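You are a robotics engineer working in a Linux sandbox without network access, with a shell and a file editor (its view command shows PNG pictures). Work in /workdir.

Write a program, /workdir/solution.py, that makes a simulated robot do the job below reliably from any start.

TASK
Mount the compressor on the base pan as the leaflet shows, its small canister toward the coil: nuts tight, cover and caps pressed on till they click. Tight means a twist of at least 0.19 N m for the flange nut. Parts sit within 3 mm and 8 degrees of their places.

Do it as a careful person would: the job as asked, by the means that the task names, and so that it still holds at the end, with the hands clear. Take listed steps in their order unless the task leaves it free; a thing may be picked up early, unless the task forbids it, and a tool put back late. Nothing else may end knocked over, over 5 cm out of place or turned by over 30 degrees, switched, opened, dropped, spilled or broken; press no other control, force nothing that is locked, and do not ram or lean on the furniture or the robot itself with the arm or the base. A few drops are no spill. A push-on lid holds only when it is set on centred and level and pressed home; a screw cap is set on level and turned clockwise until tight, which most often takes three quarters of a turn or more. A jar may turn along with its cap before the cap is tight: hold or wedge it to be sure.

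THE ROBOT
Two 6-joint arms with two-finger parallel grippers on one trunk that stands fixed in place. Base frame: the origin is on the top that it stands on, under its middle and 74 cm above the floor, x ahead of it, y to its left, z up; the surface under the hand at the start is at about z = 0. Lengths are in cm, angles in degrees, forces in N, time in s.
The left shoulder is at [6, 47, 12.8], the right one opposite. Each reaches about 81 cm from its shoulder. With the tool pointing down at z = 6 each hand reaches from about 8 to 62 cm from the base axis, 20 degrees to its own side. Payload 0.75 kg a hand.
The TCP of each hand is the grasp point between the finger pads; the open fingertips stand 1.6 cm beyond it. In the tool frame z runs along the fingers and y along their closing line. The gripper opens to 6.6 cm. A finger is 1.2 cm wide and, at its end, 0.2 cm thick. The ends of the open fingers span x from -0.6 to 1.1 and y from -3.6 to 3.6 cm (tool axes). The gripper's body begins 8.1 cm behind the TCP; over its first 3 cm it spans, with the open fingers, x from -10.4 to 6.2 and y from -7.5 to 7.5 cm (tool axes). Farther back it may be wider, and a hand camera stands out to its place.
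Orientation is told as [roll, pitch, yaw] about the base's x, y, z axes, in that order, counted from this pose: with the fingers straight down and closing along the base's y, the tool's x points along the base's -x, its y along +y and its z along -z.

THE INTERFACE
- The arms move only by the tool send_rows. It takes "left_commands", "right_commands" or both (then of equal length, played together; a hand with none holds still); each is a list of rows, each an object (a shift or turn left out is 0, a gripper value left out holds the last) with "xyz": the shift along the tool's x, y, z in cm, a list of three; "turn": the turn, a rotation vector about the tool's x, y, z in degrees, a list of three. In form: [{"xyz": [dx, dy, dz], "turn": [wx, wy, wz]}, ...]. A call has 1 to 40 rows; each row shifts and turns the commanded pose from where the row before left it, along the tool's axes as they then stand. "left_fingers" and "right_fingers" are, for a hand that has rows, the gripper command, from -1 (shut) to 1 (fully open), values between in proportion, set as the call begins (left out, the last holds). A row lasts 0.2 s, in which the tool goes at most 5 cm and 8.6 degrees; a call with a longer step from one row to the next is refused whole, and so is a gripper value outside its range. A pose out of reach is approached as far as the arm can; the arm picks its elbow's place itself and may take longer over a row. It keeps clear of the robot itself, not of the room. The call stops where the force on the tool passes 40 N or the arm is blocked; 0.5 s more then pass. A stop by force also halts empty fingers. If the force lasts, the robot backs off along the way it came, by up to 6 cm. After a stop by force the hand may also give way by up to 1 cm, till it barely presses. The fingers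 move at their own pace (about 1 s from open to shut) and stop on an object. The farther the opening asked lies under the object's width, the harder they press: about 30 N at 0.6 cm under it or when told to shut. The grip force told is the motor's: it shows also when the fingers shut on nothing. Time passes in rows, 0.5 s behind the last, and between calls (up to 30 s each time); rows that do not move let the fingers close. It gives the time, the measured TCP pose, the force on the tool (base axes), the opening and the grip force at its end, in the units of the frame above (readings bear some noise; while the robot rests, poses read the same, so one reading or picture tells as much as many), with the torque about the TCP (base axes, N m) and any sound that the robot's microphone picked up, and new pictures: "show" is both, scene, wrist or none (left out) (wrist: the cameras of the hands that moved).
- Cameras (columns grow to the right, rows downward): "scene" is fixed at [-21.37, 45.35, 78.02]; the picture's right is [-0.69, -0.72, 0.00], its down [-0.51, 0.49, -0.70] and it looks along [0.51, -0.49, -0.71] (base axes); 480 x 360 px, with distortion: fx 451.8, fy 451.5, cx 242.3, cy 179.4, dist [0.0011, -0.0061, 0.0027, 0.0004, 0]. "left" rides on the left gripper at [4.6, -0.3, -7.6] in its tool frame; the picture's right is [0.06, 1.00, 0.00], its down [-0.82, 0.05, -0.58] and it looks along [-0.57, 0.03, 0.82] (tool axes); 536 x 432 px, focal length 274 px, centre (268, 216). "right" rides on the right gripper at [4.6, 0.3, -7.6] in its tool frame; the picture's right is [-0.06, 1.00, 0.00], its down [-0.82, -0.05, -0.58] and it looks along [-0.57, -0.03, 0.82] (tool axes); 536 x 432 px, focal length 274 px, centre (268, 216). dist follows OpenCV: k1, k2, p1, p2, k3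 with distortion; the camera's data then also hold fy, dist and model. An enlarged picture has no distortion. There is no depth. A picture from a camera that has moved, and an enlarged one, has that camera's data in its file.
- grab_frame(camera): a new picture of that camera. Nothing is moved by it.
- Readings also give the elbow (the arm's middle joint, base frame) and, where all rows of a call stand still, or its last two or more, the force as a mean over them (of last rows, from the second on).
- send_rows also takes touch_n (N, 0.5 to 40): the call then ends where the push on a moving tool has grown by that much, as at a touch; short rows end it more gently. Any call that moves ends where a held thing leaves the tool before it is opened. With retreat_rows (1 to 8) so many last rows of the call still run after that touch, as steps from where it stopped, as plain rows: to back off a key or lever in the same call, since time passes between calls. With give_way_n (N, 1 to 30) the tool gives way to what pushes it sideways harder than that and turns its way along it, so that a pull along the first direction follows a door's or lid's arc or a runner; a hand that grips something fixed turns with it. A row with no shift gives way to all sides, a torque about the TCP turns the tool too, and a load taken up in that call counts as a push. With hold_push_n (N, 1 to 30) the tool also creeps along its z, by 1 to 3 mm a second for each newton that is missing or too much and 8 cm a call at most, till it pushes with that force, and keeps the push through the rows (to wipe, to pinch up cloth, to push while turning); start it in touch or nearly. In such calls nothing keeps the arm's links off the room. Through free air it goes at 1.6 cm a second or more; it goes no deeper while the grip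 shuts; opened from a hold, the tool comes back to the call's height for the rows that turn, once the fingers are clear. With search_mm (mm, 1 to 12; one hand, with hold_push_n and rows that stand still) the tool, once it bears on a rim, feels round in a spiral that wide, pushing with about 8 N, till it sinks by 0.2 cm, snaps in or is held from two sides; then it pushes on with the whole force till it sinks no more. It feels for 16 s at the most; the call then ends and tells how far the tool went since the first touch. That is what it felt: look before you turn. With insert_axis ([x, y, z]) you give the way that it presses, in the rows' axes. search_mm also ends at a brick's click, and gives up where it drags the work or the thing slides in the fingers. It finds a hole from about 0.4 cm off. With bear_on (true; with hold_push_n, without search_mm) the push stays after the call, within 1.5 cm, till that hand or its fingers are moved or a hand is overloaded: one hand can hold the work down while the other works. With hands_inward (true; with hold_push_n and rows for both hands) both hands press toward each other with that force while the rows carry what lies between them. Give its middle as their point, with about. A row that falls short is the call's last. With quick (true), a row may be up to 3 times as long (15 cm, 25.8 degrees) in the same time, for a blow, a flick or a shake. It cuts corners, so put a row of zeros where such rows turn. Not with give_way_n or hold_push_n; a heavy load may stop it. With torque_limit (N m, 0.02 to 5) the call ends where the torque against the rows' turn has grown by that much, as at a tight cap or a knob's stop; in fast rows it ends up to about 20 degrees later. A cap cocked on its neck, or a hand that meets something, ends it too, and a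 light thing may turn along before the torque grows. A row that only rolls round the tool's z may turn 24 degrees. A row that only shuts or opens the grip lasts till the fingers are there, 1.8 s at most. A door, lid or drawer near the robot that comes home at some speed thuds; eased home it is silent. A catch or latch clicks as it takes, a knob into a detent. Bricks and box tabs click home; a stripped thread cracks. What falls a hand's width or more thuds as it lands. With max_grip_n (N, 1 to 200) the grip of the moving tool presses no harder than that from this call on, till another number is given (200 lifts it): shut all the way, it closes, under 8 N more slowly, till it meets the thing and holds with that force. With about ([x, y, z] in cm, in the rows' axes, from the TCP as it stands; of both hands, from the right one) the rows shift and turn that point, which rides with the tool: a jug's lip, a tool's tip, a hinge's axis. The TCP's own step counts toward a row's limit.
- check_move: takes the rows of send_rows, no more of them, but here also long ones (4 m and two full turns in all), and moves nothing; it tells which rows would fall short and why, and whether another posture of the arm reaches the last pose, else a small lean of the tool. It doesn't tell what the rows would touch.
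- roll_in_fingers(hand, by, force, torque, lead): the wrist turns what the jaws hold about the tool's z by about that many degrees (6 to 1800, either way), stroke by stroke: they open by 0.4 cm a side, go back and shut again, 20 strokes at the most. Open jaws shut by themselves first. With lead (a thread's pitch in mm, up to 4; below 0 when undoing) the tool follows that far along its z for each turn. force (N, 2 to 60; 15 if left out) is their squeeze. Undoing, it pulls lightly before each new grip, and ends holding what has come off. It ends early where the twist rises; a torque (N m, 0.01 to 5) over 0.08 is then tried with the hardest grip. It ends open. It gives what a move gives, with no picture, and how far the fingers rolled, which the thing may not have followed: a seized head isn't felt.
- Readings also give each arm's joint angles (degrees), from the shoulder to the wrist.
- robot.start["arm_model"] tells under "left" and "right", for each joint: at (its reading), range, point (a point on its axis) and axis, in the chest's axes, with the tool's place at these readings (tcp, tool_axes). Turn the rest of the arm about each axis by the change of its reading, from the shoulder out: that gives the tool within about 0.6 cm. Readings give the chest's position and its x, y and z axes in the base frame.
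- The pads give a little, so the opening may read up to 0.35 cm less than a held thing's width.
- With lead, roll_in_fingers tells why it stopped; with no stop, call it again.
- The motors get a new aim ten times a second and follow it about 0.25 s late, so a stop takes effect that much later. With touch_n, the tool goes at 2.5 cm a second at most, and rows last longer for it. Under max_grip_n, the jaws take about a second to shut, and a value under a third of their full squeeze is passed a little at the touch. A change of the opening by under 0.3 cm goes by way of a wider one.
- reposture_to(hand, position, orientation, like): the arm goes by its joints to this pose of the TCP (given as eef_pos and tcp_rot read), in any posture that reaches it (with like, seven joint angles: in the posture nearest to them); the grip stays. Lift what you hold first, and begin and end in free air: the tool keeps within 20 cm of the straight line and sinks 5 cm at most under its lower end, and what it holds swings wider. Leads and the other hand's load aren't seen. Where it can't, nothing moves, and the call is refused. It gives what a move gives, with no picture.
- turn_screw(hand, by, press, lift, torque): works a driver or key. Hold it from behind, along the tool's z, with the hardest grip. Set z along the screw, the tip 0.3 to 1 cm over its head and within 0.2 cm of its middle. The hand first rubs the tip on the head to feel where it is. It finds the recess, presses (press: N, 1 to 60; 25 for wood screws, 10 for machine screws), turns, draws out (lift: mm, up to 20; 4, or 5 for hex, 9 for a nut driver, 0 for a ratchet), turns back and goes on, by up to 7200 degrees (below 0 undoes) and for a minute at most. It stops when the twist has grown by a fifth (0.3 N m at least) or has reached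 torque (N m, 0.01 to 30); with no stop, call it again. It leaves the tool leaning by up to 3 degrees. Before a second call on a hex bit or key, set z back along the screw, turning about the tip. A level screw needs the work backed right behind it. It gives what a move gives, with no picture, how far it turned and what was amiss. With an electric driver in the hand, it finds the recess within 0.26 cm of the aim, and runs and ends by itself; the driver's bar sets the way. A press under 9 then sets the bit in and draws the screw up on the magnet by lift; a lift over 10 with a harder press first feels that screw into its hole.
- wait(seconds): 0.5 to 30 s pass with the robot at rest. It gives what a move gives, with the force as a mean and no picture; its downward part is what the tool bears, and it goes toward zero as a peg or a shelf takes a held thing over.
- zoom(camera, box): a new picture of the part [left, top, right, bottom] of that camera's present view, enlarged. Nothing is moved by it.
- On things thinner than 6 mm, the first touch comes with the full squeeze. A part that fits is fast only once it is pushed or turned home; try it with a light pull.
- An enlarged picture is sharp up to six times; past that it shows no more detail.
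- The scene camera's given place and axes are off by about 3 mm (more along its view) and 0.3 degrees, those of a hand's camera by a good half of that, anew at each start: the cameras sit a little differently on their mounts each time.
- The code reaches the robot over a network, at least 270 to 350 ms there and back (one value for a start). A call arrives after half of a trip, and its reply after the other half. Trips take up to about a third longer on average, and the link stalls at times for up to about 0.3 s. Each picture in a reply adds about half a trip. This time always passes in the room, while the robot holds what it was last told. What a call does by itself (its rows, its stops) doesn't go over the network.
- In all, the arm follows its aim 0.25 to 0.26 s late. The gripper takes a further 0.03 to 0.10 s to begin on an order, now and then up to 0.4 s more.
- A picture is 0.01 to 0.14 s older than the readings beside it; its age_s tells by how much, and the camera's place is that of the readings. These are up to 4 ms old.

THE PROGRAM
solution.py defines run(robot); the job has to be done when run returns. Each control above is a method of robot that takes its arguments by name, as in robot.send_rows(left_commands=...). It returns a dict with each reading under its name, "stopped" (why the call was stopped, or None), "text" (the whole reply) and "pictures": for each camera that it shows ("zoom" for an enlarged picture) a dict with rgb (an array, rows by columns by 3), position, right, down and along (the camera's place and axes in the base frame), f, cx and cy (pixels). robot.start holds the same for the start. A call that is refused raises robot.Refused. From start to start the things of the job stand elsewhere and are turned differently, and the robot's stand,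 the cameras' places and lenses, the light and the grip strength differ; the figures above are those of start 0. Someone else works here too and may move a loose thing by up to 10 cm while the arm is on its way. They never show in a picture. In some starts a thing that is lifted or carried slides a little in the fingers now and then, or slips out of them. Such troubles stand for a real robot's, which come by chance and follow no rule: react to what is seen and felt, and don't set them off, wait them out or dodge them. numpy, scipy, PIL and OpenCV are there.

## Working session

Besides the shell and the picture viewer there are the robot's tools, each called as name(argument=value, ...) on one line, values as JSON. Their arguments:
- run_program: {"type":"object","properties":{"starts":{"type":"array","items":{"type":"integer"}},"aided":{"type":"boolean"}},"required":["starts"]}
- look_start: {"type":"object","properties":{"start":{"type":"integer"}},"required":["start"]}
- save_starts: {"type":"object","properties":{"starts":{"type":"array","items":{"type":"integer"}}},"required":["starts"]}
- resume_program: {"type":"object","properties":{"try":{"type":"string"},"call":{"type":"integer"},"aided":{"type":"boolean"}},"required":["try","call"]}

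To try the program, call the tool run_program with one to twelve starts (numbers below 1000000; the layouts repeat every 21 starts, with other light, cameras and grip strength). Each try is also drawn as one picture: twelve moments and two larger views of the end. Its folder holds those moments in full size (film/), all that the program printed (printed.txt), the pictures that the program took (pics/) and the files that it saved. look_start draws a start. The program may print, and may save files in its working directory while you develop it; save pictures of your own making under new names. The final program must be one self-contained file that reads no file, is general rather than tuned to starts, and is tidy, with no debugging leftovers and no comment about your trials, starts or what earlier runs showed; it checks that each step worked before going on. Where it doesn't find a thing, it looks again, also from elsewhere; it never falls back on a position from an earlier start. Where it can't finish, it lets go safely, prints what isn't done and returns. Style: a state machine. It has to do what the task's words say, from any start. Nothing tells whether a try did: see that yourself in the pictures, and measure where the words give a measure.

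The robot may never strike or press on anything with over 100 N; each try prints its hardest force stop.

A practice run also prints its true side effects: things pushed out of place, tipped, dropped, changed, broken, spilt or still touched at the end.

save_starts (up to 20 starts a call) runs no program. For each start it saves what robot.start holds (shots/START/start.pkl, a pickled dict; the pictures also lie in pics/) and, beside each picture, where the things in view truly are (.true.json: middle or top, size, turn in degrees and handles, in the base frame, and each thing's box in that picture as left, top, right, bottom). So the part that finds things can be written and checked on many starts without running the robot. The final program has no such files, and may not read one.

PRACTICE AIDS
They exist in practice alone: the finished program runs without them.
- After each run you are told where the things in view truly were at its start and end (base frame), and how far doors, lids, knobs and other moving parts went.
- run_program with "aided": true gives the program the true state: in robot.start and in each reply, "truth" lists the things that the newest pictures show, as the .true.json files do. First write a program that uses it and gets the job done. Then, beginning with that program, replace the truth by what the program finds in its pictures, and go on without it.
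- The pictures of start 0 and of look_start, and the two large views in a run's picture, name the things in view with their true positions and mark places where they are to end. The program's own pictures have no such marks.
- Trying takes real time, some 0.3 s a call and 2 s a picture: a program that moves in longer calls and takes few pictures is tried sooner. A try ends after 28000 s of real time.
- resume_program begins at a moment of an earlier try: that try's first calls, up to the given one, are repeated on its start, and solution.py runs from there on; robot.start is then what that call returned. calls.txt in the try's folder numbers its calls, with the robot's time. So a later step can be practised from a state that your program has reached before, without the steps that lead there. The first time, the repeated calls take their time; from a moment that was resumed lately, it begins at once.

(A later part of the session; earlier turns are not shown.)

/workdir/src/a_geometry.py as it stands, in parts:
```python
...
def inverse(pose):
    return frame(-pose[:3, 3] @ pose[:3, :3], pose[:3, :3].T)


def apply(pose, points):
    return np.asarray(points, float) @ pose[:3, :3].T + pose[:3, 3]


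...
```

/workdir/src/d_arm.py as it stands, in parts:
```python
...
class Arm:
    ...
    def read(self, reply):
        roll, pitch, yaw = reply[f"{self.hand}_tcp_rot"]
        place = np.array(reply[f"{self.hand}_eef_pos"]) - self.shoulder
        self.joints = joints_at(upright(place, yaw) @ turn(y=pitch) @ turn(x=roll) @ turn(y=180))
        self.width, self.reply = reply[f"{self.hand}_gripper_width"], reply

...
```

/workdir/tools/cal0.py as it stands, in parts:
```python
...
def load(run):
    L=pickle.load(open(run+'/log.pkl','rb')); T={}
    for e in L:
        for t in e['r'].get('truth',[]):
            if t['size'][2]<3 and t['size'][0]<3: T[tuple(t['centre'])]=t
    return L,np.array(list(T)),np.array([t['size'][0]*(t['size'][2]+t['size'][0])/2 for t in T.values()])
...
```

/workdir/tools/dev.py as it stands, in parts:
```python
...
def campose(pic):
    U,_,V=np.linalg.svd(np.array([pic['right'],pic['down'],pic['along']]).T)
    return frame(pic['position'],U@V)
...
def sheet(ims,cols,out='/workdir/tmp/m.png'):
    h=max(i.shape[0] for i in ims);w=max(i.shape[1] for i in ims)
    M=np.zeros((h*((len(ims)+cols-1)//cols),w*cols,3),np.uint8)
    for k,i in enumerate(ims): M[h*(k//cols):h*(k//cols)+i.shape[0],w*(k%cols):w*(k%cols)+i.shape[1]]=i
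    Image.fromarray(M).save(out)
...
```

```bash
cd /workdir && cat src/e_estimate.py src/f_scene.py; cat exp/e8.py; cat tools/dev.py; cat tmp/t.py
```

```text
# ---------------------------------------------------------------- calibration

@dataclass(eq=False)
class Mark:
    """A thing for as long as it stays in one place. Its spread tells how far it may be from where it was expected."""
    pose: np.ndarray
    spread: tuple
    latest: Fit = None

    def __post_init__(self):
        self.expected = self.pose

    @property
    def seen(self):
        """The pose as the latest picture gives it, which is the most exact one near that picture's posture."""
        return self.pose if self.latest is None else self.latest.view.camera @ self.latest.pose


class Calibration:
    """Finds the arms' errors and the marks' poses together, from all the fits so far."""

    def __init__(self, arms):
        self.arms, self.sightings, self.slots, self.size = arms, [], {}, 0
        for arm in arms:
            self.enter(arm, len(ERROR_SPREAD))
        self.solve()

    def enter(self, unknown, count):
        self.slots[unknown] = np.arange(self.size, self.size + count)
        self.size += count

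    @staticmethod
    def wobble(pose):
        """The covariance of what the arms' errors leave unexplained of a pose in a camera's frame."""
        return np.diag(np.repeat([0.035 + 0.0015 * np.linalg.norm(pose[:3, 3]), 0.15], 3) ** 2)

    @staticmethod
    def slopes(view, mark):
        return twice(view.camera).T @ np.c_[-view.arm.slopes(view.joints, view.load, mark.pose[:3, 3]), np.eye(6)]

    def predict(self, view, mark):
        """A mark's pose in a view's camera, and its covariance."""
        if mark in self.slots:
            index = np.r_[self.slots[view.arm], self.slots[mark]]
            known = self.covariance[np.ix_(index, index)]
        else:
            index = self.slots[view.arm]
            known = block_diag(self.covariance[np.ix_(index, index)], np.diag(np.square(mark.spread)))
        pose, slopes = inverse(view.camera) @ mark.pose, self.slopes(view, mark)
        return pose, slopes @ known @ slopes.T + self.wobble(pose)

    def add(self, mark, fit):
        if mark not in self.slots:
            self.enter(mark, 6)
        covariance = np.linalg.inv(fit.normal + np.diag(np.repeat([0.1, 1e-3], 3)))
        weight = np.linalg.inv(covariance + self.wobble(fit.pose))
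        self.sightings.append((mark, fit, covariance @ fit.right, weight))
        mark.latest = fit
        self.solve()

    def solve(self):
        marks = [unknown for unknown in self.slots if unknown not in self.arms]
        for doubt in (0, 0.1, 0.1):
            firmness = np.concatenate([ERROR_SPREAD] * len(self.arms) + [mark.spread for mark in marks]) ** -2.0
            strain = [-arm.errors for arm in self.arms] + [gap(mark.pose, mark.expected) for mark in marks]
            normal, right = np.diag(firmness), firmness * np.concatenate(strain)
            for mark, fit, offset, weight in self.sightings:
                miss = gap(inverse(fit.view.camera) @ mark.pose, fit.pose) + offset
                slopes, index = self.slopes(fit.view, mark), np.r_[self.slots[fit.view.arm], self.slots[mark]]
                weight = weight / (1 + doubt * miss @ weight @ miss)
                normal[np.ix_(index, index)] += slopes.T @ weight @ slopes
                right[index] += slopes.T @ weight @ miss
            self.covariance = np.linalg.inv(normal)
            step = self.covariance @ right
            for arm in self.arms:
                arm.errors = arm.errors + step[self.slots[arm]]
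            for mark in marks:
                mark.pose = nudge(mark.pose, step[self.slots[mark]])


# ---------------------------------------------------------------- what is where

STANDING = (1.0, 1.0, 0.02, 0.2, 0.2)
GOOD_FIT = 0.5


@dataclass(eq=False)
class Part:
    kind: Kind
    mark: Mark
    grip: np.ndarray = None
    seated: bool = False

    @property
    def pose(self):
        return self.mark.seen

    @property
    def middle(self):
        return apply(self.pose, (0, 0, self.kind.height / 2))


def on_mat(places):
    return (np.abs(places[..., 0] - 27) < 38) & (np.abs(places[..., 1]) < 64)


def table_grid(pitch):
    return np.stack(np.meshgrid(np.arange(-10, 65, pitch), np.arange(-63, 63.1, pitch), 0.0), axis=-1).reshape(-1, 3)


def robot_solids():
    """The camera's pole and the feet of both arms."""
    pieces = [cylinder(5.6, 0, 5), cylinder(4.4, 5, 10), cylinder(1.9, 10, 90)]
    for x, y, _ in SHOULDERS.values():
        pieces += [cylinder(11.3, 0, 1.2, x, y), cylinder(7, 0, 17, x, y), box(x - 21, x, y - 7, y + 7, 0, 9)]
    return [Solid(piece) for piece in pieces]


def colours_of(view):
    """A mask for each colour, with the white balance taken from the green mat."""
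    rows, columns = np.mgrid[0:view.rgb.shape[0]:4, 0:view.rgb.shape[1]:4]
    some = view.smooth[::4, ::4]
    mat = on_mat(view.on_level(np.stack([columns, rows], axis=-1), 0)) & (view.clear[::4, ::4] > 0)
    mat &= (some[..., 1] > 1.12 * some[..., 0]) & (some[..., 1] > 0.9 * some[..., 2]) & (some[..., 1] > 60)
    balance = np.median(some[mat], axis=0) if mat.sum() > 100 else (118, 160, 139)
    red, green, blue = np.moveaxis(view.smooth / balance * (0.74, 1, 0.87), -1, 0)
    grey = (red > 0.84 * green) & (red < 1.2 * green) & (blue > 0.74 * green)
    return {"mat": (red < 0.84 * green) & (blue > 0.72 * green) & (blue < 1.05 * green) & (green > 0.38),
            "dark": (grey & (green < 0.64)) | (np.maximum(red, blue) < 0.27),
            "pale": grey & (green > 0.8),
            "red": (red > 1.4 * green) & (blue > 0.72 * green),
            "brass": (red > green) & (blue < 0.68 * green),
            "blue": (blue > 1.2 * green) & (blue > 1.5 * red) & (blue > 0.3)}


def patches(view, colours, kind):
    """The places of the patches that have a kind's colour and size, each with a merit."""
    labels, _ = ndimage.label(ndimage.binary_closing(colours[kind.colour]) & (view.clear > 0))
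    found = []
    for number, window in enumerate(ndimage.find_objects(labels), 1):
        window = tuple(slice(max(0, side.start - 7), side.stop + 7) for side in window)
        patch = labels[window] == number
        place = view.on_level(np.argwhere(patch).mean(axis=0)[::-1] + (window[1].start, window[0].start), 0.7 * kind.height)
        ray = apply(inverse(view.camera), place)
        size = patch.sum() * ray[2] ** 3 / np.linalg.norm(ray) / view.f ** 2 / (kind.width * kind.height)
        if patch.sum() < 8 or not 0.4 < size < 2.6 or not on_mat(place):
            continue
        distance = ndimage.distance_transform_edt(~patch)
        ground = colours["mat"] if kind.colour == "pale" else colours["mat"] | colours["pale"]
        alone = (ground[window] & (view.clear[window] > 0))[(distance > 4) & (distance < 7)].mean()
        if alone > (0.6 if kind.colour in ("pale", "dark") else 0.3):
            found.append((alone ** 3 * min(size, 1) * min(1, 40 / np.linalg.norm(ray)) ** 2, place * (1, 1, 0)))
    return found


def share_of(views, colour, points):
    """For each row of points, the share of its clear sights in which it has a colour."""
    hits = sights = 0
    for view, colours in views:
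        placed = apply(inverse(view.camera), points)
        pixels = view.project(placed)
        clear = (view.at(view.clear, pixels) > 0) & (placed[..., 2] > 3)
        hits, sights = hits + (clear & view.at(colours[colour], pixels)).mean(axis=1), sights + clear.mean(axis=1)
    return hits / (sights + 0.3)


class Scene:
    """What is known of the things on the table, and the looking that keeps it true."""

    def __init__(self, robot, arms):
        self.robot, self.calibration = robot, Calibration(arms)
        self.fixtures, self.parts = robot_solids(), []
        self.bare = np.zeros((0, 3))

    def the(self, kind):
        return next((part for part in self.parts if part.kind is kind), None)

    def loose(self, kind):
        return [part for part in self.parts if part.kind is kind and not part.seated]

    def solids(self, *without):
        placed = [(part.kind, part.pose) for part in self.parts if part.grip is None and part not in without]
        return self.fixtures + [solid.at(pose) for kind, pose in placed for solid in kind.shape.solids]

    def enter(self, kind, place):
        self.parts.append(Part(kind, Mark(frame(place), STANDING + (8 if kind.period else 0.01,))))
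        return self.parts[-1]

    def view(self, arm, about=None, margin=0.0):
        """A new picture; it is enlarged around points in the camera's frame, if there are any."""
        picture, size = arm.picture, np.array(arm.picture["rgb"].shape[1::-1])
        if about is None:
            picture = self.robot.grab_frame(camera=arm.hand)["pictures"][arm.hand]
        else:
            pixels = (picture["cx"], picture["cy"]) + picture["f"] * about[:, :2] / np.maximum(about[:, 2:], 1)
            rim = margin * picture["f"] / np.maximum(about[:, 2:], 5)
            low, high = (pixels - rim).min(axis=0).clip(0, size), (pixels + rim).max(axis=0).clip(0, size)
            span = np.ceil(np.clip(((high - low) / size).max(), 1 / 6, 1) * size)
            corner = np.clip((low + high - span) // 2, 0, size - span)
            picture = self.robot.zoom(camera=arm.hand, box=[int(v) for v in (*corner, *corner + span)])["pictures"]["zoom"]
        view = View(picture, arm)
        for corners in finger_corners(arm.width):
            view.hide(apply(inverse(arm.mount), (corners[:, None] + box(*(-0.05, 0.05) * 3)).reshape(-1, 3)))
        return view

    def find_fingers(self, arm):
        """Finds the camera's true place on the hand from where the fingertips show."""
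        covariance = np.diag([0.15, 0.15, 0.3, 0.2, 0.2, 0.2]) ** 2
        fit = View(arm.picture, arm).fit(fingers_shape(arm.width), [inverse(arm.told_mount)], covariance)
        if fit.quality > 0.7:
            arm.mount = inverse(fit.pose)
        return fit.quality > 0.7

    def find(self, view, part, shape=None, least=GOOD_FIT):
        """Fits a part to a picture near where it should be, and learns from that."""
        mark, into_camera = part.mark, inverse(view.camera)
        guess, covariance = self.calibration.predict(view, mark)
        unturned = mark.latest is None and part.kind.period and mark.spread[5] >= 8
        guesses = [guess @ turn(z=yaw) for yaw in np.arange(0, part.kind.period, 15)] if unturned else [guess]
        view.blockers = [solid.at(into_camera) for solid in self.solids(part)]
        view.blockers += [solid.at(inverse(view.arm.mount) @ view.arm.held.grip) for solid in view.arm.held_solids()]
        fit = view.fit(shape or part.kind.shape, guesses, covariance, 4 if mark.latest else 8)
        if fit.quality < least or fit.shown < 0.25:
            return False
        if unturned:
            mark.pose = mark.expected = view.camera @ fit.guess
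        self.calibration.add(mark, fit)
        return True

    def look(self, arm, part, shape=None, least=GOOD_FIT):
        points = apply(inverse(arm.tool @ arm.mount) @ part.pose, (shape or part.kind.shape).points)
        return self.find(self.view(arm, points, 0.8 if part.mark.latest else 2.5), part, shape, least)

    def find_pan(self, view):
        """Finds the pan by its blue coil."""
        labels, count = ndimage.label(ndimage.binary_closing(colours_of(view)["blue"] & (view.clear > 0), iterations=2))
        if count:
            coil = view.on_level(np.argwhere(labels == np.bincount(labels.ravel())[1:].argmax() + 1)[:, ::-1], 4.5)
            for yaw in sorted(range(-180, 180, 10), key=abs):
                pan = Part(PAN, Mark(upright(coil.mean(axis=0) * (1, 1, 0), yaw) @ shift(-8), (2.5, 2.5, 0.01, 0.05, 0.05, 2)), seated=True)
                if self.find(view, pan):
                    self.parts.append(pan)
                    break

    def mask(self, views, solids, margin):
        for view, _ in views:
            for solid in solids:
                corners = (solid.corners[:, None] + box(*(-margin, margin) * 3)).reshape(-1, 3)
                view.hide(apply(inverse(view.camera), corners))

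    def find_upright(self, views, colour, heights, radius):
        """Where something of a colour stands that fills a column, if anywhere."""
        grid = table_grid(1.0)
        shares = share_of(views, colour, grid[:, None] + np.concatenate([circle(radius, z, count=5) for z in heights]))
        near = np.linalg.norm(grid - grid[shares.argmax()], axis=1) < 4
        return grid[near & (shares > 0.9 * shares.max())].mean(axis=0) if shares.max() > 0.4 else None

    def find_fixtures(self, views):
        """Notes the leaflet and the nut driver, to keep clear of them, and where the mat is bare."""
        grid = table_grid(1.0)
        mat = share_of(views, "mat", grid[:, None])
        pale = ((share_of(views, "pale", grid[:, None]) > 0.3) & (mat < 0.25) & (np.abs(grid[:, 1]) < 50))
        pale = ndimage.binary_opening(ndimage.binary_closing(pale.reshape(-1, 75)), np.ones((6, 6)))
        labels, count = ndimage.label(pale)
        found = []
        if count:
            foot = grid[labels.ravel() == np.bincount(labels.ravel())[1:].argmax() + 1]
            foot = foot[foot[:, 0] < foot[:, 0].min() + 11]
            found.append(Solid(np.r_[foot - (1, 0, 0), foot + (17, 0, 27), foot + (17, 0, 0)]))
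        driver = self.find_upright(views, "brass", (12, 13.5, 15, 16.5), 0.7)
        if driver is not None:
            found += [Solid(cylinder(3.6, 0, 1, *driver[:2])), Solid(cylinder(2.3, 0, 18.3, *driver[:2]))]
        self.fixtures += found
        self.bare = grid[mat > 0.5]
        self.mask(views, found, 0.3)

    def find_parts(self, views, wanted):
        """Enters the parts of a list of kinds, as far as they are missing and the pictures show them."""
        if COMPRESSOR in wanted and not self.the(COMPRESSOR):
            place = self.find_upright(views, "dark", (1.5, 3, 4.5, 6), 1.9)
            if place is not None:
                compressor = self.enter(COMPRESSOR, place)
                for view, _ in sorted(views, key=lambda pair: -share_of([pair], "dark", place + cylinder(2.5, 2, 7)[None]))[:3]:
                    self.find(view, compressor, least=0.45)
                self.mask(views, [solid.at(compressor.pose) for solid in COMPRESSOR.shape.solids], 0.7)
        for kind in set(wanted) - {COMPRESSOR}:
            found = [patch for view, colours in views for patch in patches(view, colours, kind)]
            while sum(part.kind is kind for part in self.parts) < wanted.count(kind):
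                taken = [(part.middle, 7.5 if part.kind is COMPRESSOR else 2.2) for part in self.parts if part.kind.colour == kind.colour]
                found = [patch for patch in found if all(apart(patch[1], place) > room for place, room in taken)]
                if not found:
                    break
                groups = [[patch for patch in found if apart(patch[1], place) < 1.8] for _, place in found]
                merits, places = zip(*max(groups, key=lambda group: sum(merit for merit, _ in group)))
                self.enter(kind, np.average(places, axis=0, weights=merits))

    def sort_out(self, views):
        """Pairs each picture with its colours and masks what is known in it."""
        views = [(view, colours_of(view)) for view in views]
        self.mask(views, self.solids(*[part for part in self.parts if part.kind.height < 3]), 0.3)
        return views


import pickle
OUTLOOKS=[(30,42,10,0),(33,40,170,15),(22,20,-70,5),(16,10,-15,15),(38,14,-150,25)]
def outlook(a,x,y,view,lean,z=30):
    side=np.sign(a.shoulder[1]); p=np.array([x,y*side,z]); out=np.radians(bearing(p-a.shoulder))
    return frame(p)@turn(lean*np.sin(out),-lean*np.cos(out))@turn(z=view*side)@turn(y=180)
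def run(robot):
    log=[]; A={h:Arm(robot,h) for h in HANDS}
    try:
        for a in A.values(): a.follow([a.joints-[0,8,0,0,0,0],a.joints_for(outlook(a,28,48,0,0))])
        for a in A.values():
            for o in OUTLOOKS:
                a.follow([np.clip(a.joints_for(outlook(a,*o)),*JOINT_RANGE)]); r=robot.grab_frame(camera=a.hand)
                log.append(dict(h=a.hand,q=a.joints,r=r,reply=a.reply))
            a.follow([a.joints_for(outlook(a,28,48,0,0))])
    finally: pickle.dump(log,open('log.pkl','wb'))
import sys,glob,pickle
for f in sorted(glob.glob('/workdir/src/[a-y]_*.py')): exec(compile(open(f).read(),f,'exec'))
np.set_printoptions(suppress=True,precision=3,linewidth=170)
from PIL import Image
def campose(pic):
    U,_,V=np.linalg.svd(np.array([pic['right'],pic['down'],pic['along']]).T)
    return frame(pic['position'],U@V)
def draw(view,items,scale=1,text=None):
    im=np.ascontiguousarray(view.rgb.clip(0,255).astype(np.uint8)); im[view.clear==0]=im[view.clear==0]//2+np.array([0,0,60],np.uint8)
    im=cv2.resize(im,None,fx=scale,fy=scale,interpolation=cv2.INTER_CUBIC)
    for k,(s,p) in enumerate(items):
        for u in view.trace(s,p)[1]:
            x,y=np.floor((u+.5)*scale).astype(int)
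            if 0<=x<im.shape[1] and 0<=y<im.shape[0]: im[y:y+2,x:x+2]=[(255,255,0),(255,0,255),(0,255,255)][k%3]
    if text: cv2.putText(im,text,(3,14),0,.45,(255,255,0),1,cv2.LINE_AA)
    return im
def sheet(ims,cols,out='/workdir/tmp/m.png'):
    h=max(i.shape[0] for i in ims);w=max(i.shape[1] for i in ims)
    M=np.zeros((h*((len(ims)+cols-1)//cols),w*cols,3),np.uint8)
    for k,i in enumerate(ims): M[h*(k//cols):h*(k//cols)+i.shape[0],w*(k%cols):w*(k%cols)+i.shape[1]]=i
    Image.fromarray(M).save(out)
def onplane(pic,u,z):
    C=campose(pic); d=C[:3,:3]@np.array([(u[0]-pic['cx'])/pic['f'],(u[1]-pic['cy'])/pic['f'],1]); return C[:3,3]+d*(z-C[2,3])/d[2]
def plot(series,w=1500,h=170,title=''):
    im=np.full((h,w,3),255,np.uint8); lo=min(np.min(s) for s in series); hi=max(np.max(s) for s in series)+1e-9
    for s,c in zip(series,[(200,0,0),(0,0,220),(0,150,0),(0,0,0)]):
        P=np.c_[np.linspace(5,w-5,len(s)),h-6-(np.array(s)-lo)/(hi-lo)*(h-12)].round().astype(np.int32); cv2.polylines(im,[P],False,c,1,cv2.LINE_AA)
        for p in P: cv2.circle(im,tuple(p),1,c,-1)
    cv2.putText(im,f'{title} {lo:.2f}..{hi:.2f}',(3,14),0,.45,(0,0,0),1,cv2.LINE_AA); im[-1]=0
    return im
exec(open('/workdir/tools/dev.py').read())
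import time
class R:
    def grab_frame(s,camera): return s.next
WANT=[GROMMET]*3+[NUT]*3+[COMPRESSOR,PROTECTOR,COVER,BLUE_CAP,RED_CAP]; ims=[]
for s in (3,5,6,9,14,17):
    L=pickle.load(open(f'runs/013_start{s}/log.pkl','rb')); A={}; r=R(); t=time.time()
    for h in HANDS:
        e=[e for e in L if e['h']==h][0]; r.start=dict(e['reply'],pictures=e['r']['pictures']); A[h]=Arm(r,h); A[h].told_mount=small_pose({'left':np.array([4.645,-.279,-7.679,-28.103,-26.434,83.636]),'right':np.array([4.645,.286,-7.562,-26.908,-28.515,90.211])}[h])
    S=Scene(r,list(A.values())); V=[]
    for a in A.values(): S.find_fingers(a)
    for k in (3,2,4,0,1,8,7,9,5,6):
        r.next=L[k]['r']; v=S.view(A[L[k]['h']]); V.append(v)
        if k==3: S.find_pan(v)
        elif k%5>1: S.find(v,S.the(PAN))
    W=S.sort_out(V); S.find_fixtures(W); S.find_parts(W,WANT)
    T={tuple(t['centre']):t for e in L for t in e['r']['truth']}; out=[]
    for p in S.parts:
        c=min(T,key=lambda c:apart(c,p.middle)); out.append(f"{p.kind.name[:4]}/{T[c]['name'][:3]} {apart(c,p.middle):.1f}"+(f" {wrap(yaw_of(p.pose)-90-T[c]['yaw']):.0f} q{p.mark.latest.quality:.2f}" if p.mark.latest else ''))
    print(s,round(time.time()-t),len(out),out,[(f.corners.min(0).round(),f.corners.max(0).round()) for f in S.fixtures[9:11]],[(c,t['yaw']) for c,t in T.items() if t['name'] in('leaflet','nut driver')])
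    ims+=[draw(V[k],[],.7) for k in (0,7)]
sheet(ims,4)
```

```bash
cd /workdir && ls runs shots exp tmp | head -150; cat shots/0/pics/*scene*.true.json | head -150
```

```text
exp:
e1.py
e2.py
e3.py
e4.py
e5.py
e6.py
e7.py
e8.py
lib0.py

runs:
002_start0
003_start0
004_start0
004_start8
005_start5
006_start8
007_start8
008_start0
008_start1
008_start13
009_start0
009_start1
010_start0
011_start0
012_start0
012_start1
013_start14
013_start17
013_start3
013_start5
013_start6
013_start9

shots:
0
1
10
11
12
13
14
15
16
17
18
19
2
3
4
5
6
7
8
9

tmp:
cal1.pkl
cal1.py
cal2.pkl
cal2.py
cal3.py
cal4.py
cal5.py
m.png
m2.png
seq.pkl
surv.py
t.py
t2.py
tpan.py
tparts.py
{"time_s": 0.0, "things": [{"name": "compressor", "centre": [38.5, 27.5, 6.4], "size": [12.6, 13.1, 12.8], "yaw": 152.0, "tilt": 0, "foot_top_z": [0.0, 12.8], "box": [71, 204, 133, 273]}, {"name": "rubber grommet", "centre": [27.0, -42.8, 0.8], "size": [2.4, 2.3, 1.6], "yaw": 110.0, "tilt": 0, "foot_top_z": [0.0, 1.6], "box": [349, 122, 358, 132]}, {"name": "rubber grommet", "centre": [17.5, -2.9, 0.8], "size": [2.4, 2.3, 1.6], "yaw": -34.0, "tilt": 0, "foot_top_z": [0.0, 1.6], "box": [272, 221, 283, 233]}, {"name": "rubber grommet", "centre": [18.1, -37.2, 0.8], "size": [2.4, 2.3, 1.6], "yaw": -156.0, "tilt": 0, "foot_top_z": [0.0, 1.6], "box": [363, 148, 374, 158]}, {"name": "overload protector", "centre": [5.7, 9.2, 0.7], "size": [1.5, 1.5, 1.4], "yaw": -12.0, "tilt": 0, "foot_top_z": [0.0, 1.4], "box": [276, 292, 284, 303]}, {"name": "flange nut", "centre": [31.7, -24.2, 0.5], "size": [1.8, 1.7, 1.0], "yaw": -59.0, "tilt": 0, "foot_top_z": [0.0, 1.0], "box": [291, 148, 297, 155]}, {"name": "flange nut", "centre": [47.3, -3.6, 0.5], "size": [1.8, 1.7, 1.0], "yaw": -6.0, "tilt": 0, "foot_top_z": [0.0, 1.0], "box":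 [189, 156, 196, 162]}, {"name": "terminal cover", "centre": [16.1, 5.2, 1.2], "size": [4.9, 3.0, 2.4], "yaw": 95.0, "tilt": 0, "foot_top_z": [0.0, 2.4], "box": [242, 237, 269, 266]}, {"name": "red pipe cap", "centre": [22.9, 19.3, 0.8], "size": [1.4, 1.4, 1.5], "yaw": -128.0, "tilt": 0, "foot_top_z": [0.0, 1.5], "box": [177, 268, 185, 278]}, {"name": "blue pipe cap", "centre": [23.7, 32.9, 0.8], "size": [1.6, 1.6, 1.5], "yaw": 119.0, "tilt": 0, "foot_top_z": [0.0, 1.5], "box": [115, 308, 126, 319]}, {"name": "nut driver", "centre": [33.0, -39.0, 9.3], "size": [3.0, 3.0, 17.2], "yaw": -90.0, "tilt": 0, "foot_top_z": [0.7, 17.9], "box": [326, 66, 342, 113]}, {"name": "base pan", "centre": [31.0, 0.0, 3.9], "size": [24.0, 20.0, 7.8], "yaw": -90.0, "tilt": 0, "foot_top_z": [0.0, 7.8], "box": [156, 139, 294, 258]}]}
```

View /workdir/start0/pics/000_scene.png

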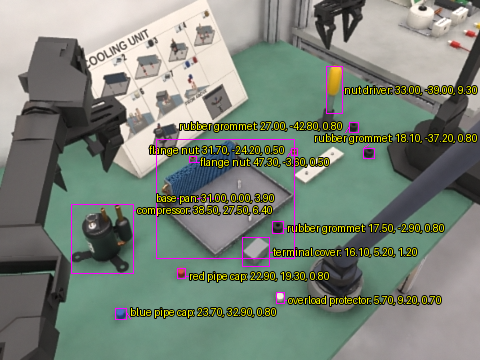

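```bash
cd /workdir && cat > tmp/lay.py <<'E'
import json,glob
for s in range(20):
    T={}
    for f in glob.glob(f'shots/{s}/pics/*.true.json'):
        for t in json.load(open(f))['things']: T[(t['name'],tuple(t['centre']))]=t
    print(s,' '.join(f"{n.split()[-1][:4] if 'cap' not in n else n[:3]}({c[0]:.0f},{c[1]:.0f}"+(f",{t['yaw']:.0f}" if n in('compressor','leaflet') else '')+")" for (n,c),t in sorted(T.items())))
E
python3 tmp/lay.py; ls runs/013_start5 runs/012_start0 runs/012_start0/pics | head -60; cat runs/013_start5/printed.txt | head
```

```text
0 pan(31,0) blu(24,33) comp(38,28,152) nut(32,-24) nut(47,-4) driv(33,-39) prot(6,9) red(23,19) grom(18,-3) grom(18,-37) grom(27,-43) cove(16,5)
1 pan(31,0) blu(45,36) comp(30,25,-49) nut(14,-33) nut(15,-15) nut(38,-22) leaf(64,-8,-84) driv(33,-39) prot(36,38) red(47,11) grom(9,-3) grom(17,-25) grom(30,-28) cove(46,28)
2 pan(31,-5) blu(29,32) comp(36,21,74) nut(12,-31) nut(29,-23) nut(45,-19) leaf(61,4,-97) driv(33,-44) prot(19,25) red(25,33) grom(12,-26) grom(28,-43) grom(42,-32) cove(47,36)
3 blu(20,44) comp(20,24,97) nut(43,-24) nut(44,-0) nut(45,-29) driv(33,-39) prot(40,33) red(42,20) grom(17,-10) grom(45,-12) cove(35,24)
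4 pan(26,-5) blu(23,17) comp(36,26,84) nut(15,-32) nut(38,-26) nut(38,-31) leaf(54,-9,-92) driv(28,-44) prot(19,36) red(10,5) grom(8,-34) grom(11,-17) grom(21,11) cove(33,44)
5 pan(31,0) blu(4,21) comp(29,26,-90) nut(14,-29) nut(20,-17) nut(25,-24) leaf(58,9,-101) driv(33,-39) prot(42,22) red(8,14) grom(22,-42) grom(30,-25) grom(44,-22) cove(31,44)
6 pan(31,-10) blu(48,17) comp(8,21,-83) nut(16,-26) nut(21,-25) nut(26,-47) leaf(66,-10,-88) driv(33,-49) prot(55,21) red(42,15) grom(35,-27) grom(44,-22) grom(48,-14) cove(30,26)
7 pan(26,-5) blu(30,16) comp(34,36,154) nut(8,-22) nut(36,-42) nut(38,-22) leaf(58,-4,-86) driv(28,-44) prot(40,19) red(33,11) grom(8,-9) grom(8,-35) grom(40,-34) cove(14,19)
8 pan(31,0) blu(32,43) comp(29,25,-174) nut(17,-17) nut(31,-20) nut(31,-34) leaf(61,-11,-81) driv(33,-39) prot(18,41) red(37,38) grom(9,-18) grom(14,-29) grom(14,-3) cove(12,13)
9 pan(31,10) blu(20,38) comp(9,22,130) nut(12,-11) nut(15,-16) nut(37,-9) driv(33,-29) prot(30,31) red(43,35) grom(29,-14) grom(45,23) cove(38,59)
10 pan(31,-5) blu(25,17) comp(10,15,168) nut(18,-1) nut(18,-25) nut(47,-40) leaf(56,-2,-90) driv(33,-44) prot(38,27) red(32,34) grom(12,-15) grom(12,-10) grom(32,-27) cove(35,18)
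11 pan(31,-10) blu(48,12) comp(30,14,112) nut(8,-15) nut(43,-26) nut(48,-18) leaf(63,-21,-87) driv(33,-49) prot(16,23) red(17,17) grom(14,-9) grom(30,-29) grom(31,-38) cove(37,29)
12 pan(31,-5) comp(22,20,8) nut(15,5) nut(38,-26) nut(45,-18) leaf(66,-8,-90) prot(34,30) red(33,12) grom(32,-22) grom(47,4) grom(53,-33) cove(50,13)
13 pan(31,0) blu(31,46) comp(29,27,28) nut(37,-21) nut(46,-10) leaf(63,0,-81) driv(33,-39) prot(47,28) red(50,29) grom(14,-10) grom(15,-15) grom(17,-36) cove(48,44)
14 pan(21,-5) blu(19,25) comp(10,21,-91) nut(27,-23) nut(36,3) nut(37,-15) leaf(51,-5,-90) driv(23,-44) prot(21,30) red(38,21) grom(-3,-15) grom(6,-22) grom(20,-26) cove(22,13)
15 pan(26,-5) blu(17,27) comp(37,24,-99) nut(11,-2) nut(24,-26) nut(30,-22) leaf(60,-6,-86) driv(28,-44) prot(10,4) red(28,10) grom(6,-31) grom(31,-36) cove(6,29)
16 pan(31,0) blu(33,36) comp(25,24,-165) nut(27,-37) nut(38,-28) nut(45,-9) leaf(60,-3,-93) driv(33,-39) prot(21,36) red(44,5) grom(9,-27) grom(31,-24) grom(32,-17) cove(38,30)
17 blu(21,46) comp(24,25,-61) nut(13,-32) nut(13,-8) nut(14,-3) driv(33,-39) prot(48,21) red(38,42) grom(35,-17) grom(42,-19) grom(46,-6) cove(45,34)
18 pan(31,-10) blu(10,-8) comp(30,13,108) nut(6,-25) nut(44,-41) nut(46,-23) leaf(65,-7,-93) driv(33,-49) prot(30,31) red(41,22) grom(17,-8) grom(28,-48) grom(31,-27) cove(11,13)
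19 pan(31,0) blu(4,11) comp(40,20,-88) nut(18,-10) nut(36,-30) nut(48,-1) leaf(63,-8,-84) driv(33,-39) prot(33,44) red(44,35) grom(15,-20) grom(32,-34) grom(39,-25) cove(28,26)
runs/012_start0:
calls.txt
film
film.png
log.pkl
pics
printed.txt
solution.py

runs/012_start0/pics:
000_left.json
000_left.png
000_right.json
000_right.png
000_scene.json
000_scene.png

runs/013_start5:
calls.txt
film
film.png
log.pkl
pics
printed.txt
solution.py
```

View /workdir/runs/013_start5/film.png

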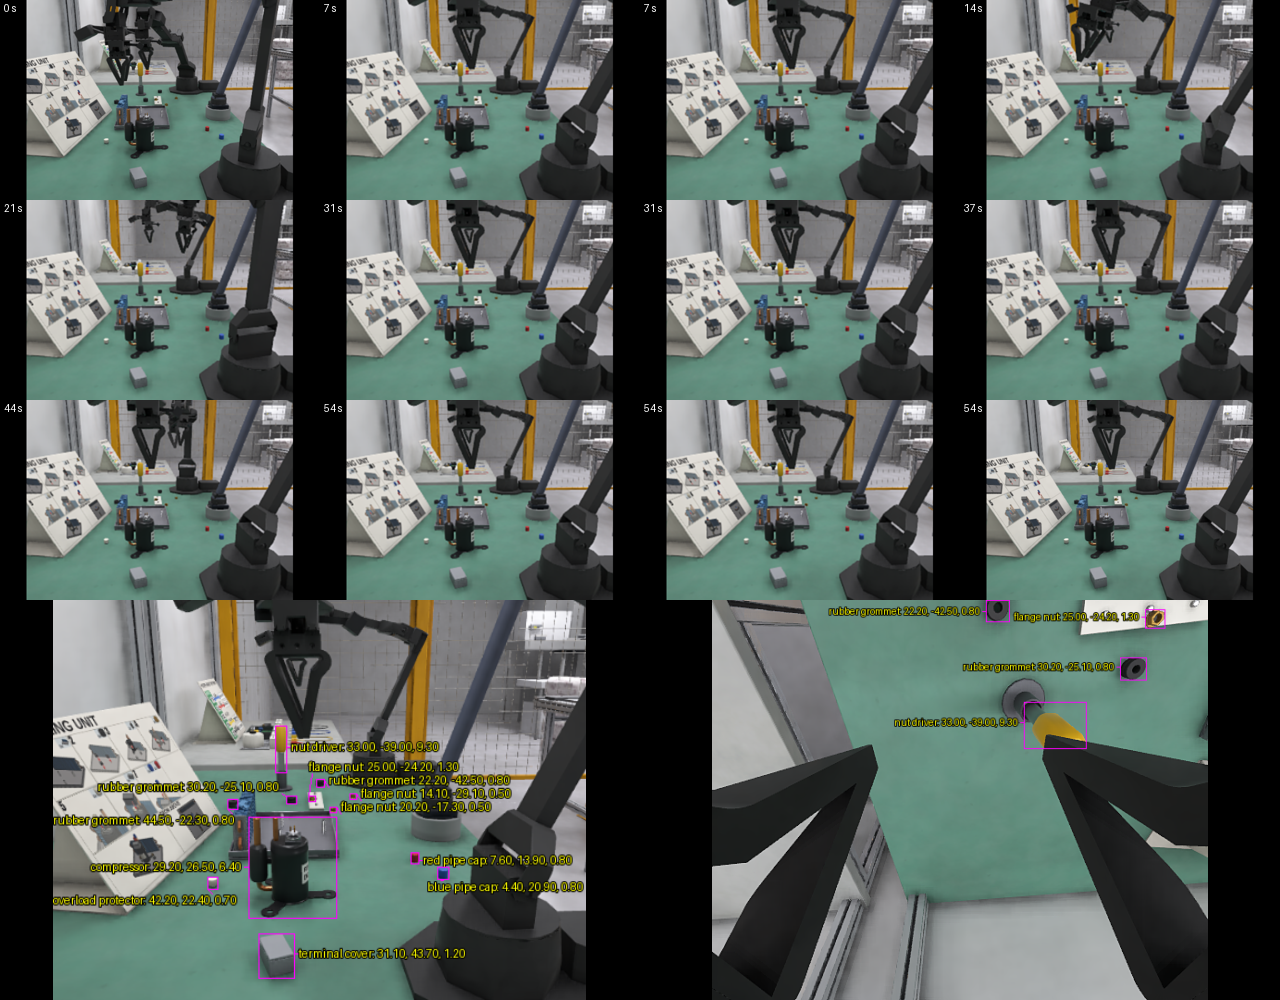

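```bash
cd /workdir && ls -la pics | head -40; ls runs/00[2-7]*/pics | head -150
```

```text
total 8
drwxr-xr-x  2 agent agent 4096 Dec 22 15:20 .
drwxr-xr-x 11 agent agent 4096 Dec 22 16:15 ..
runs/002_start0/pics:
000_left.json
000_left.png
000_right.json
000_right.png
000_scene.json
000_scene.png
001_zoom.json
001_zoom.png
002_zoom.json
002_zoom.png
003_zoom.json
003_zoom.png
004_zoom.json
004_zoom.png
005_zoom.json
005_zoom.png
006_zoom.json
006_zoom.png
007_zoom.json
007_zoom.png
008_zoom.json
008_zoom.png
009_zoom.json
009_zoom.png

runs/003_start0/pics:
000_left.json
000_left.png
000_right.json
000_right.png
000_scene.json
000_scene.png
073_left.json
073_left.png

runs/004_start0/pics:
000_left.json
000_left.png
000_right.json
000_right.png
000_scene.json
000_scene.png
002_left.json
002_left.png
005_left.json
005_left.png
007_left.json
007_left.png
010_left.json
010_left.png
013_left.json
013_left.png
015_left.json
015_left.png
018_left.json
018_left.png
021_left.json
021_left.png
023_left.json
023_left.png
026_left.json
026_left.png
029_left.json
029_left.png
031_left.json
031_left.png
034_left.json
034_left.png
040_right.json
040_right.png
042_right.json
042_right.png
045_right.json
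045_right.png
047_right.json
047_right.png
050_right.json
050_right.png
053_right.json
053_right.png
055_right.json
055_right.png
059_right.json
059_right.png
061_right.json
061_right.png
064_right.json
064_right.png
067_right.json
067_right.png
069_right.json
069_right.png
072_right.json
072_right.png

runs/004_start8/pics:
000_left.json
000_left.png
000_right.json
000_right.png
000_scene.json
000_scene.png
002_left.json
002_left.png
005_left.json
005_left.png
007_left.json
007_left.png
010_left.json
010_left.png
012_left.json
012_left.png
015_left.json
015_left.png
017_left.json
017_left.png
021_left.json
021_left.png
023_left.json
023_left.png
026_left.json
026_left.png
028_left.json
028_left.png
031_left.json
031_left.png
034_left.json
034_left.png
040_right.json
040_right.png
042_right.json
042_right.png
045_right.json
045_right.png
047_right.json
047_right.png
050_right.json
050_right.png
052_right.json
052_right.png
055_right.json
055_right.png
058_right.json
058_right.png
060_right.json
060_right.png
063_right.json
063_right.png
065_right.json
```

```bash
cd /workdir && cat > tmp/t3.py <<'E'
exec(open('/workdir/tools/dev.py').read())
ims=[]
for s in (5,6,3):
  L=pickle.load(open(f'runs/013_start{s}/log.pkl','rb'))
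  pan={5:(31,0),6:(31,-10),3:(31,0)}[s]
  for k in (6,7,9):
    pic=L[k]['r']['pictures']['right']; C=campose(pic)
    xs,ys=np.meshgrid(np.linspace(-5,5,160)+pan[0]-7,np.linspace(-10,10,320)+pan[1]-25,indexing='ij')
    P=apply(inverse(C),np.stack([xs,ys,0*xs+.8],-1)); u=(P[...,:2]/P[...,2:]*pic['f']+(pic['cx']-.5,pic['cy']-.5)).astype(np.float32)
    ims.append(cv2.remap(np.array(pic['rgb']),u,None,cv2.INTER_CUBIC))
sheet(ims,3)
print({t['name'] for e in L for t in e['r']['truth']})
E
python3 tmp/t3.py; grep -l -i "strip\|holder\|rack" -r shots/*/pics/*.json | head -3; ls runs/005_start5/pics | head -80 | tr '\n' ' '
```

```text
{'red pipe cap', 'terminal cover', 'leaflet', 'flange nut', 'overload protector', 'compressor', 'blue pipe cap', 'rubber grommet', 'nut driver', 'base pan'}
000_left.json 000_left.png 000_right.json 000_right.png 000_scene.json 000_scene.png 005_zoom.json 005_zoom.png 006_zoom.json 006_zoom.png 010_zoom.json 010_zoom.png 011_zoom.json 011_zoom.png 014_zoom.json 014_zoom.png 015_zoom.json 015_zoom.png 020_zoom.json 020_zoom.png 021_zoom.json 021_zoom.png 023_zoom.json 023_zoom.png 026_zoom.json 026_zoom.png 028_zoom.json 028_zoom.png 031_zoom.json 031_zoom.png 033_zoom.json 033_zoom.png 
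```

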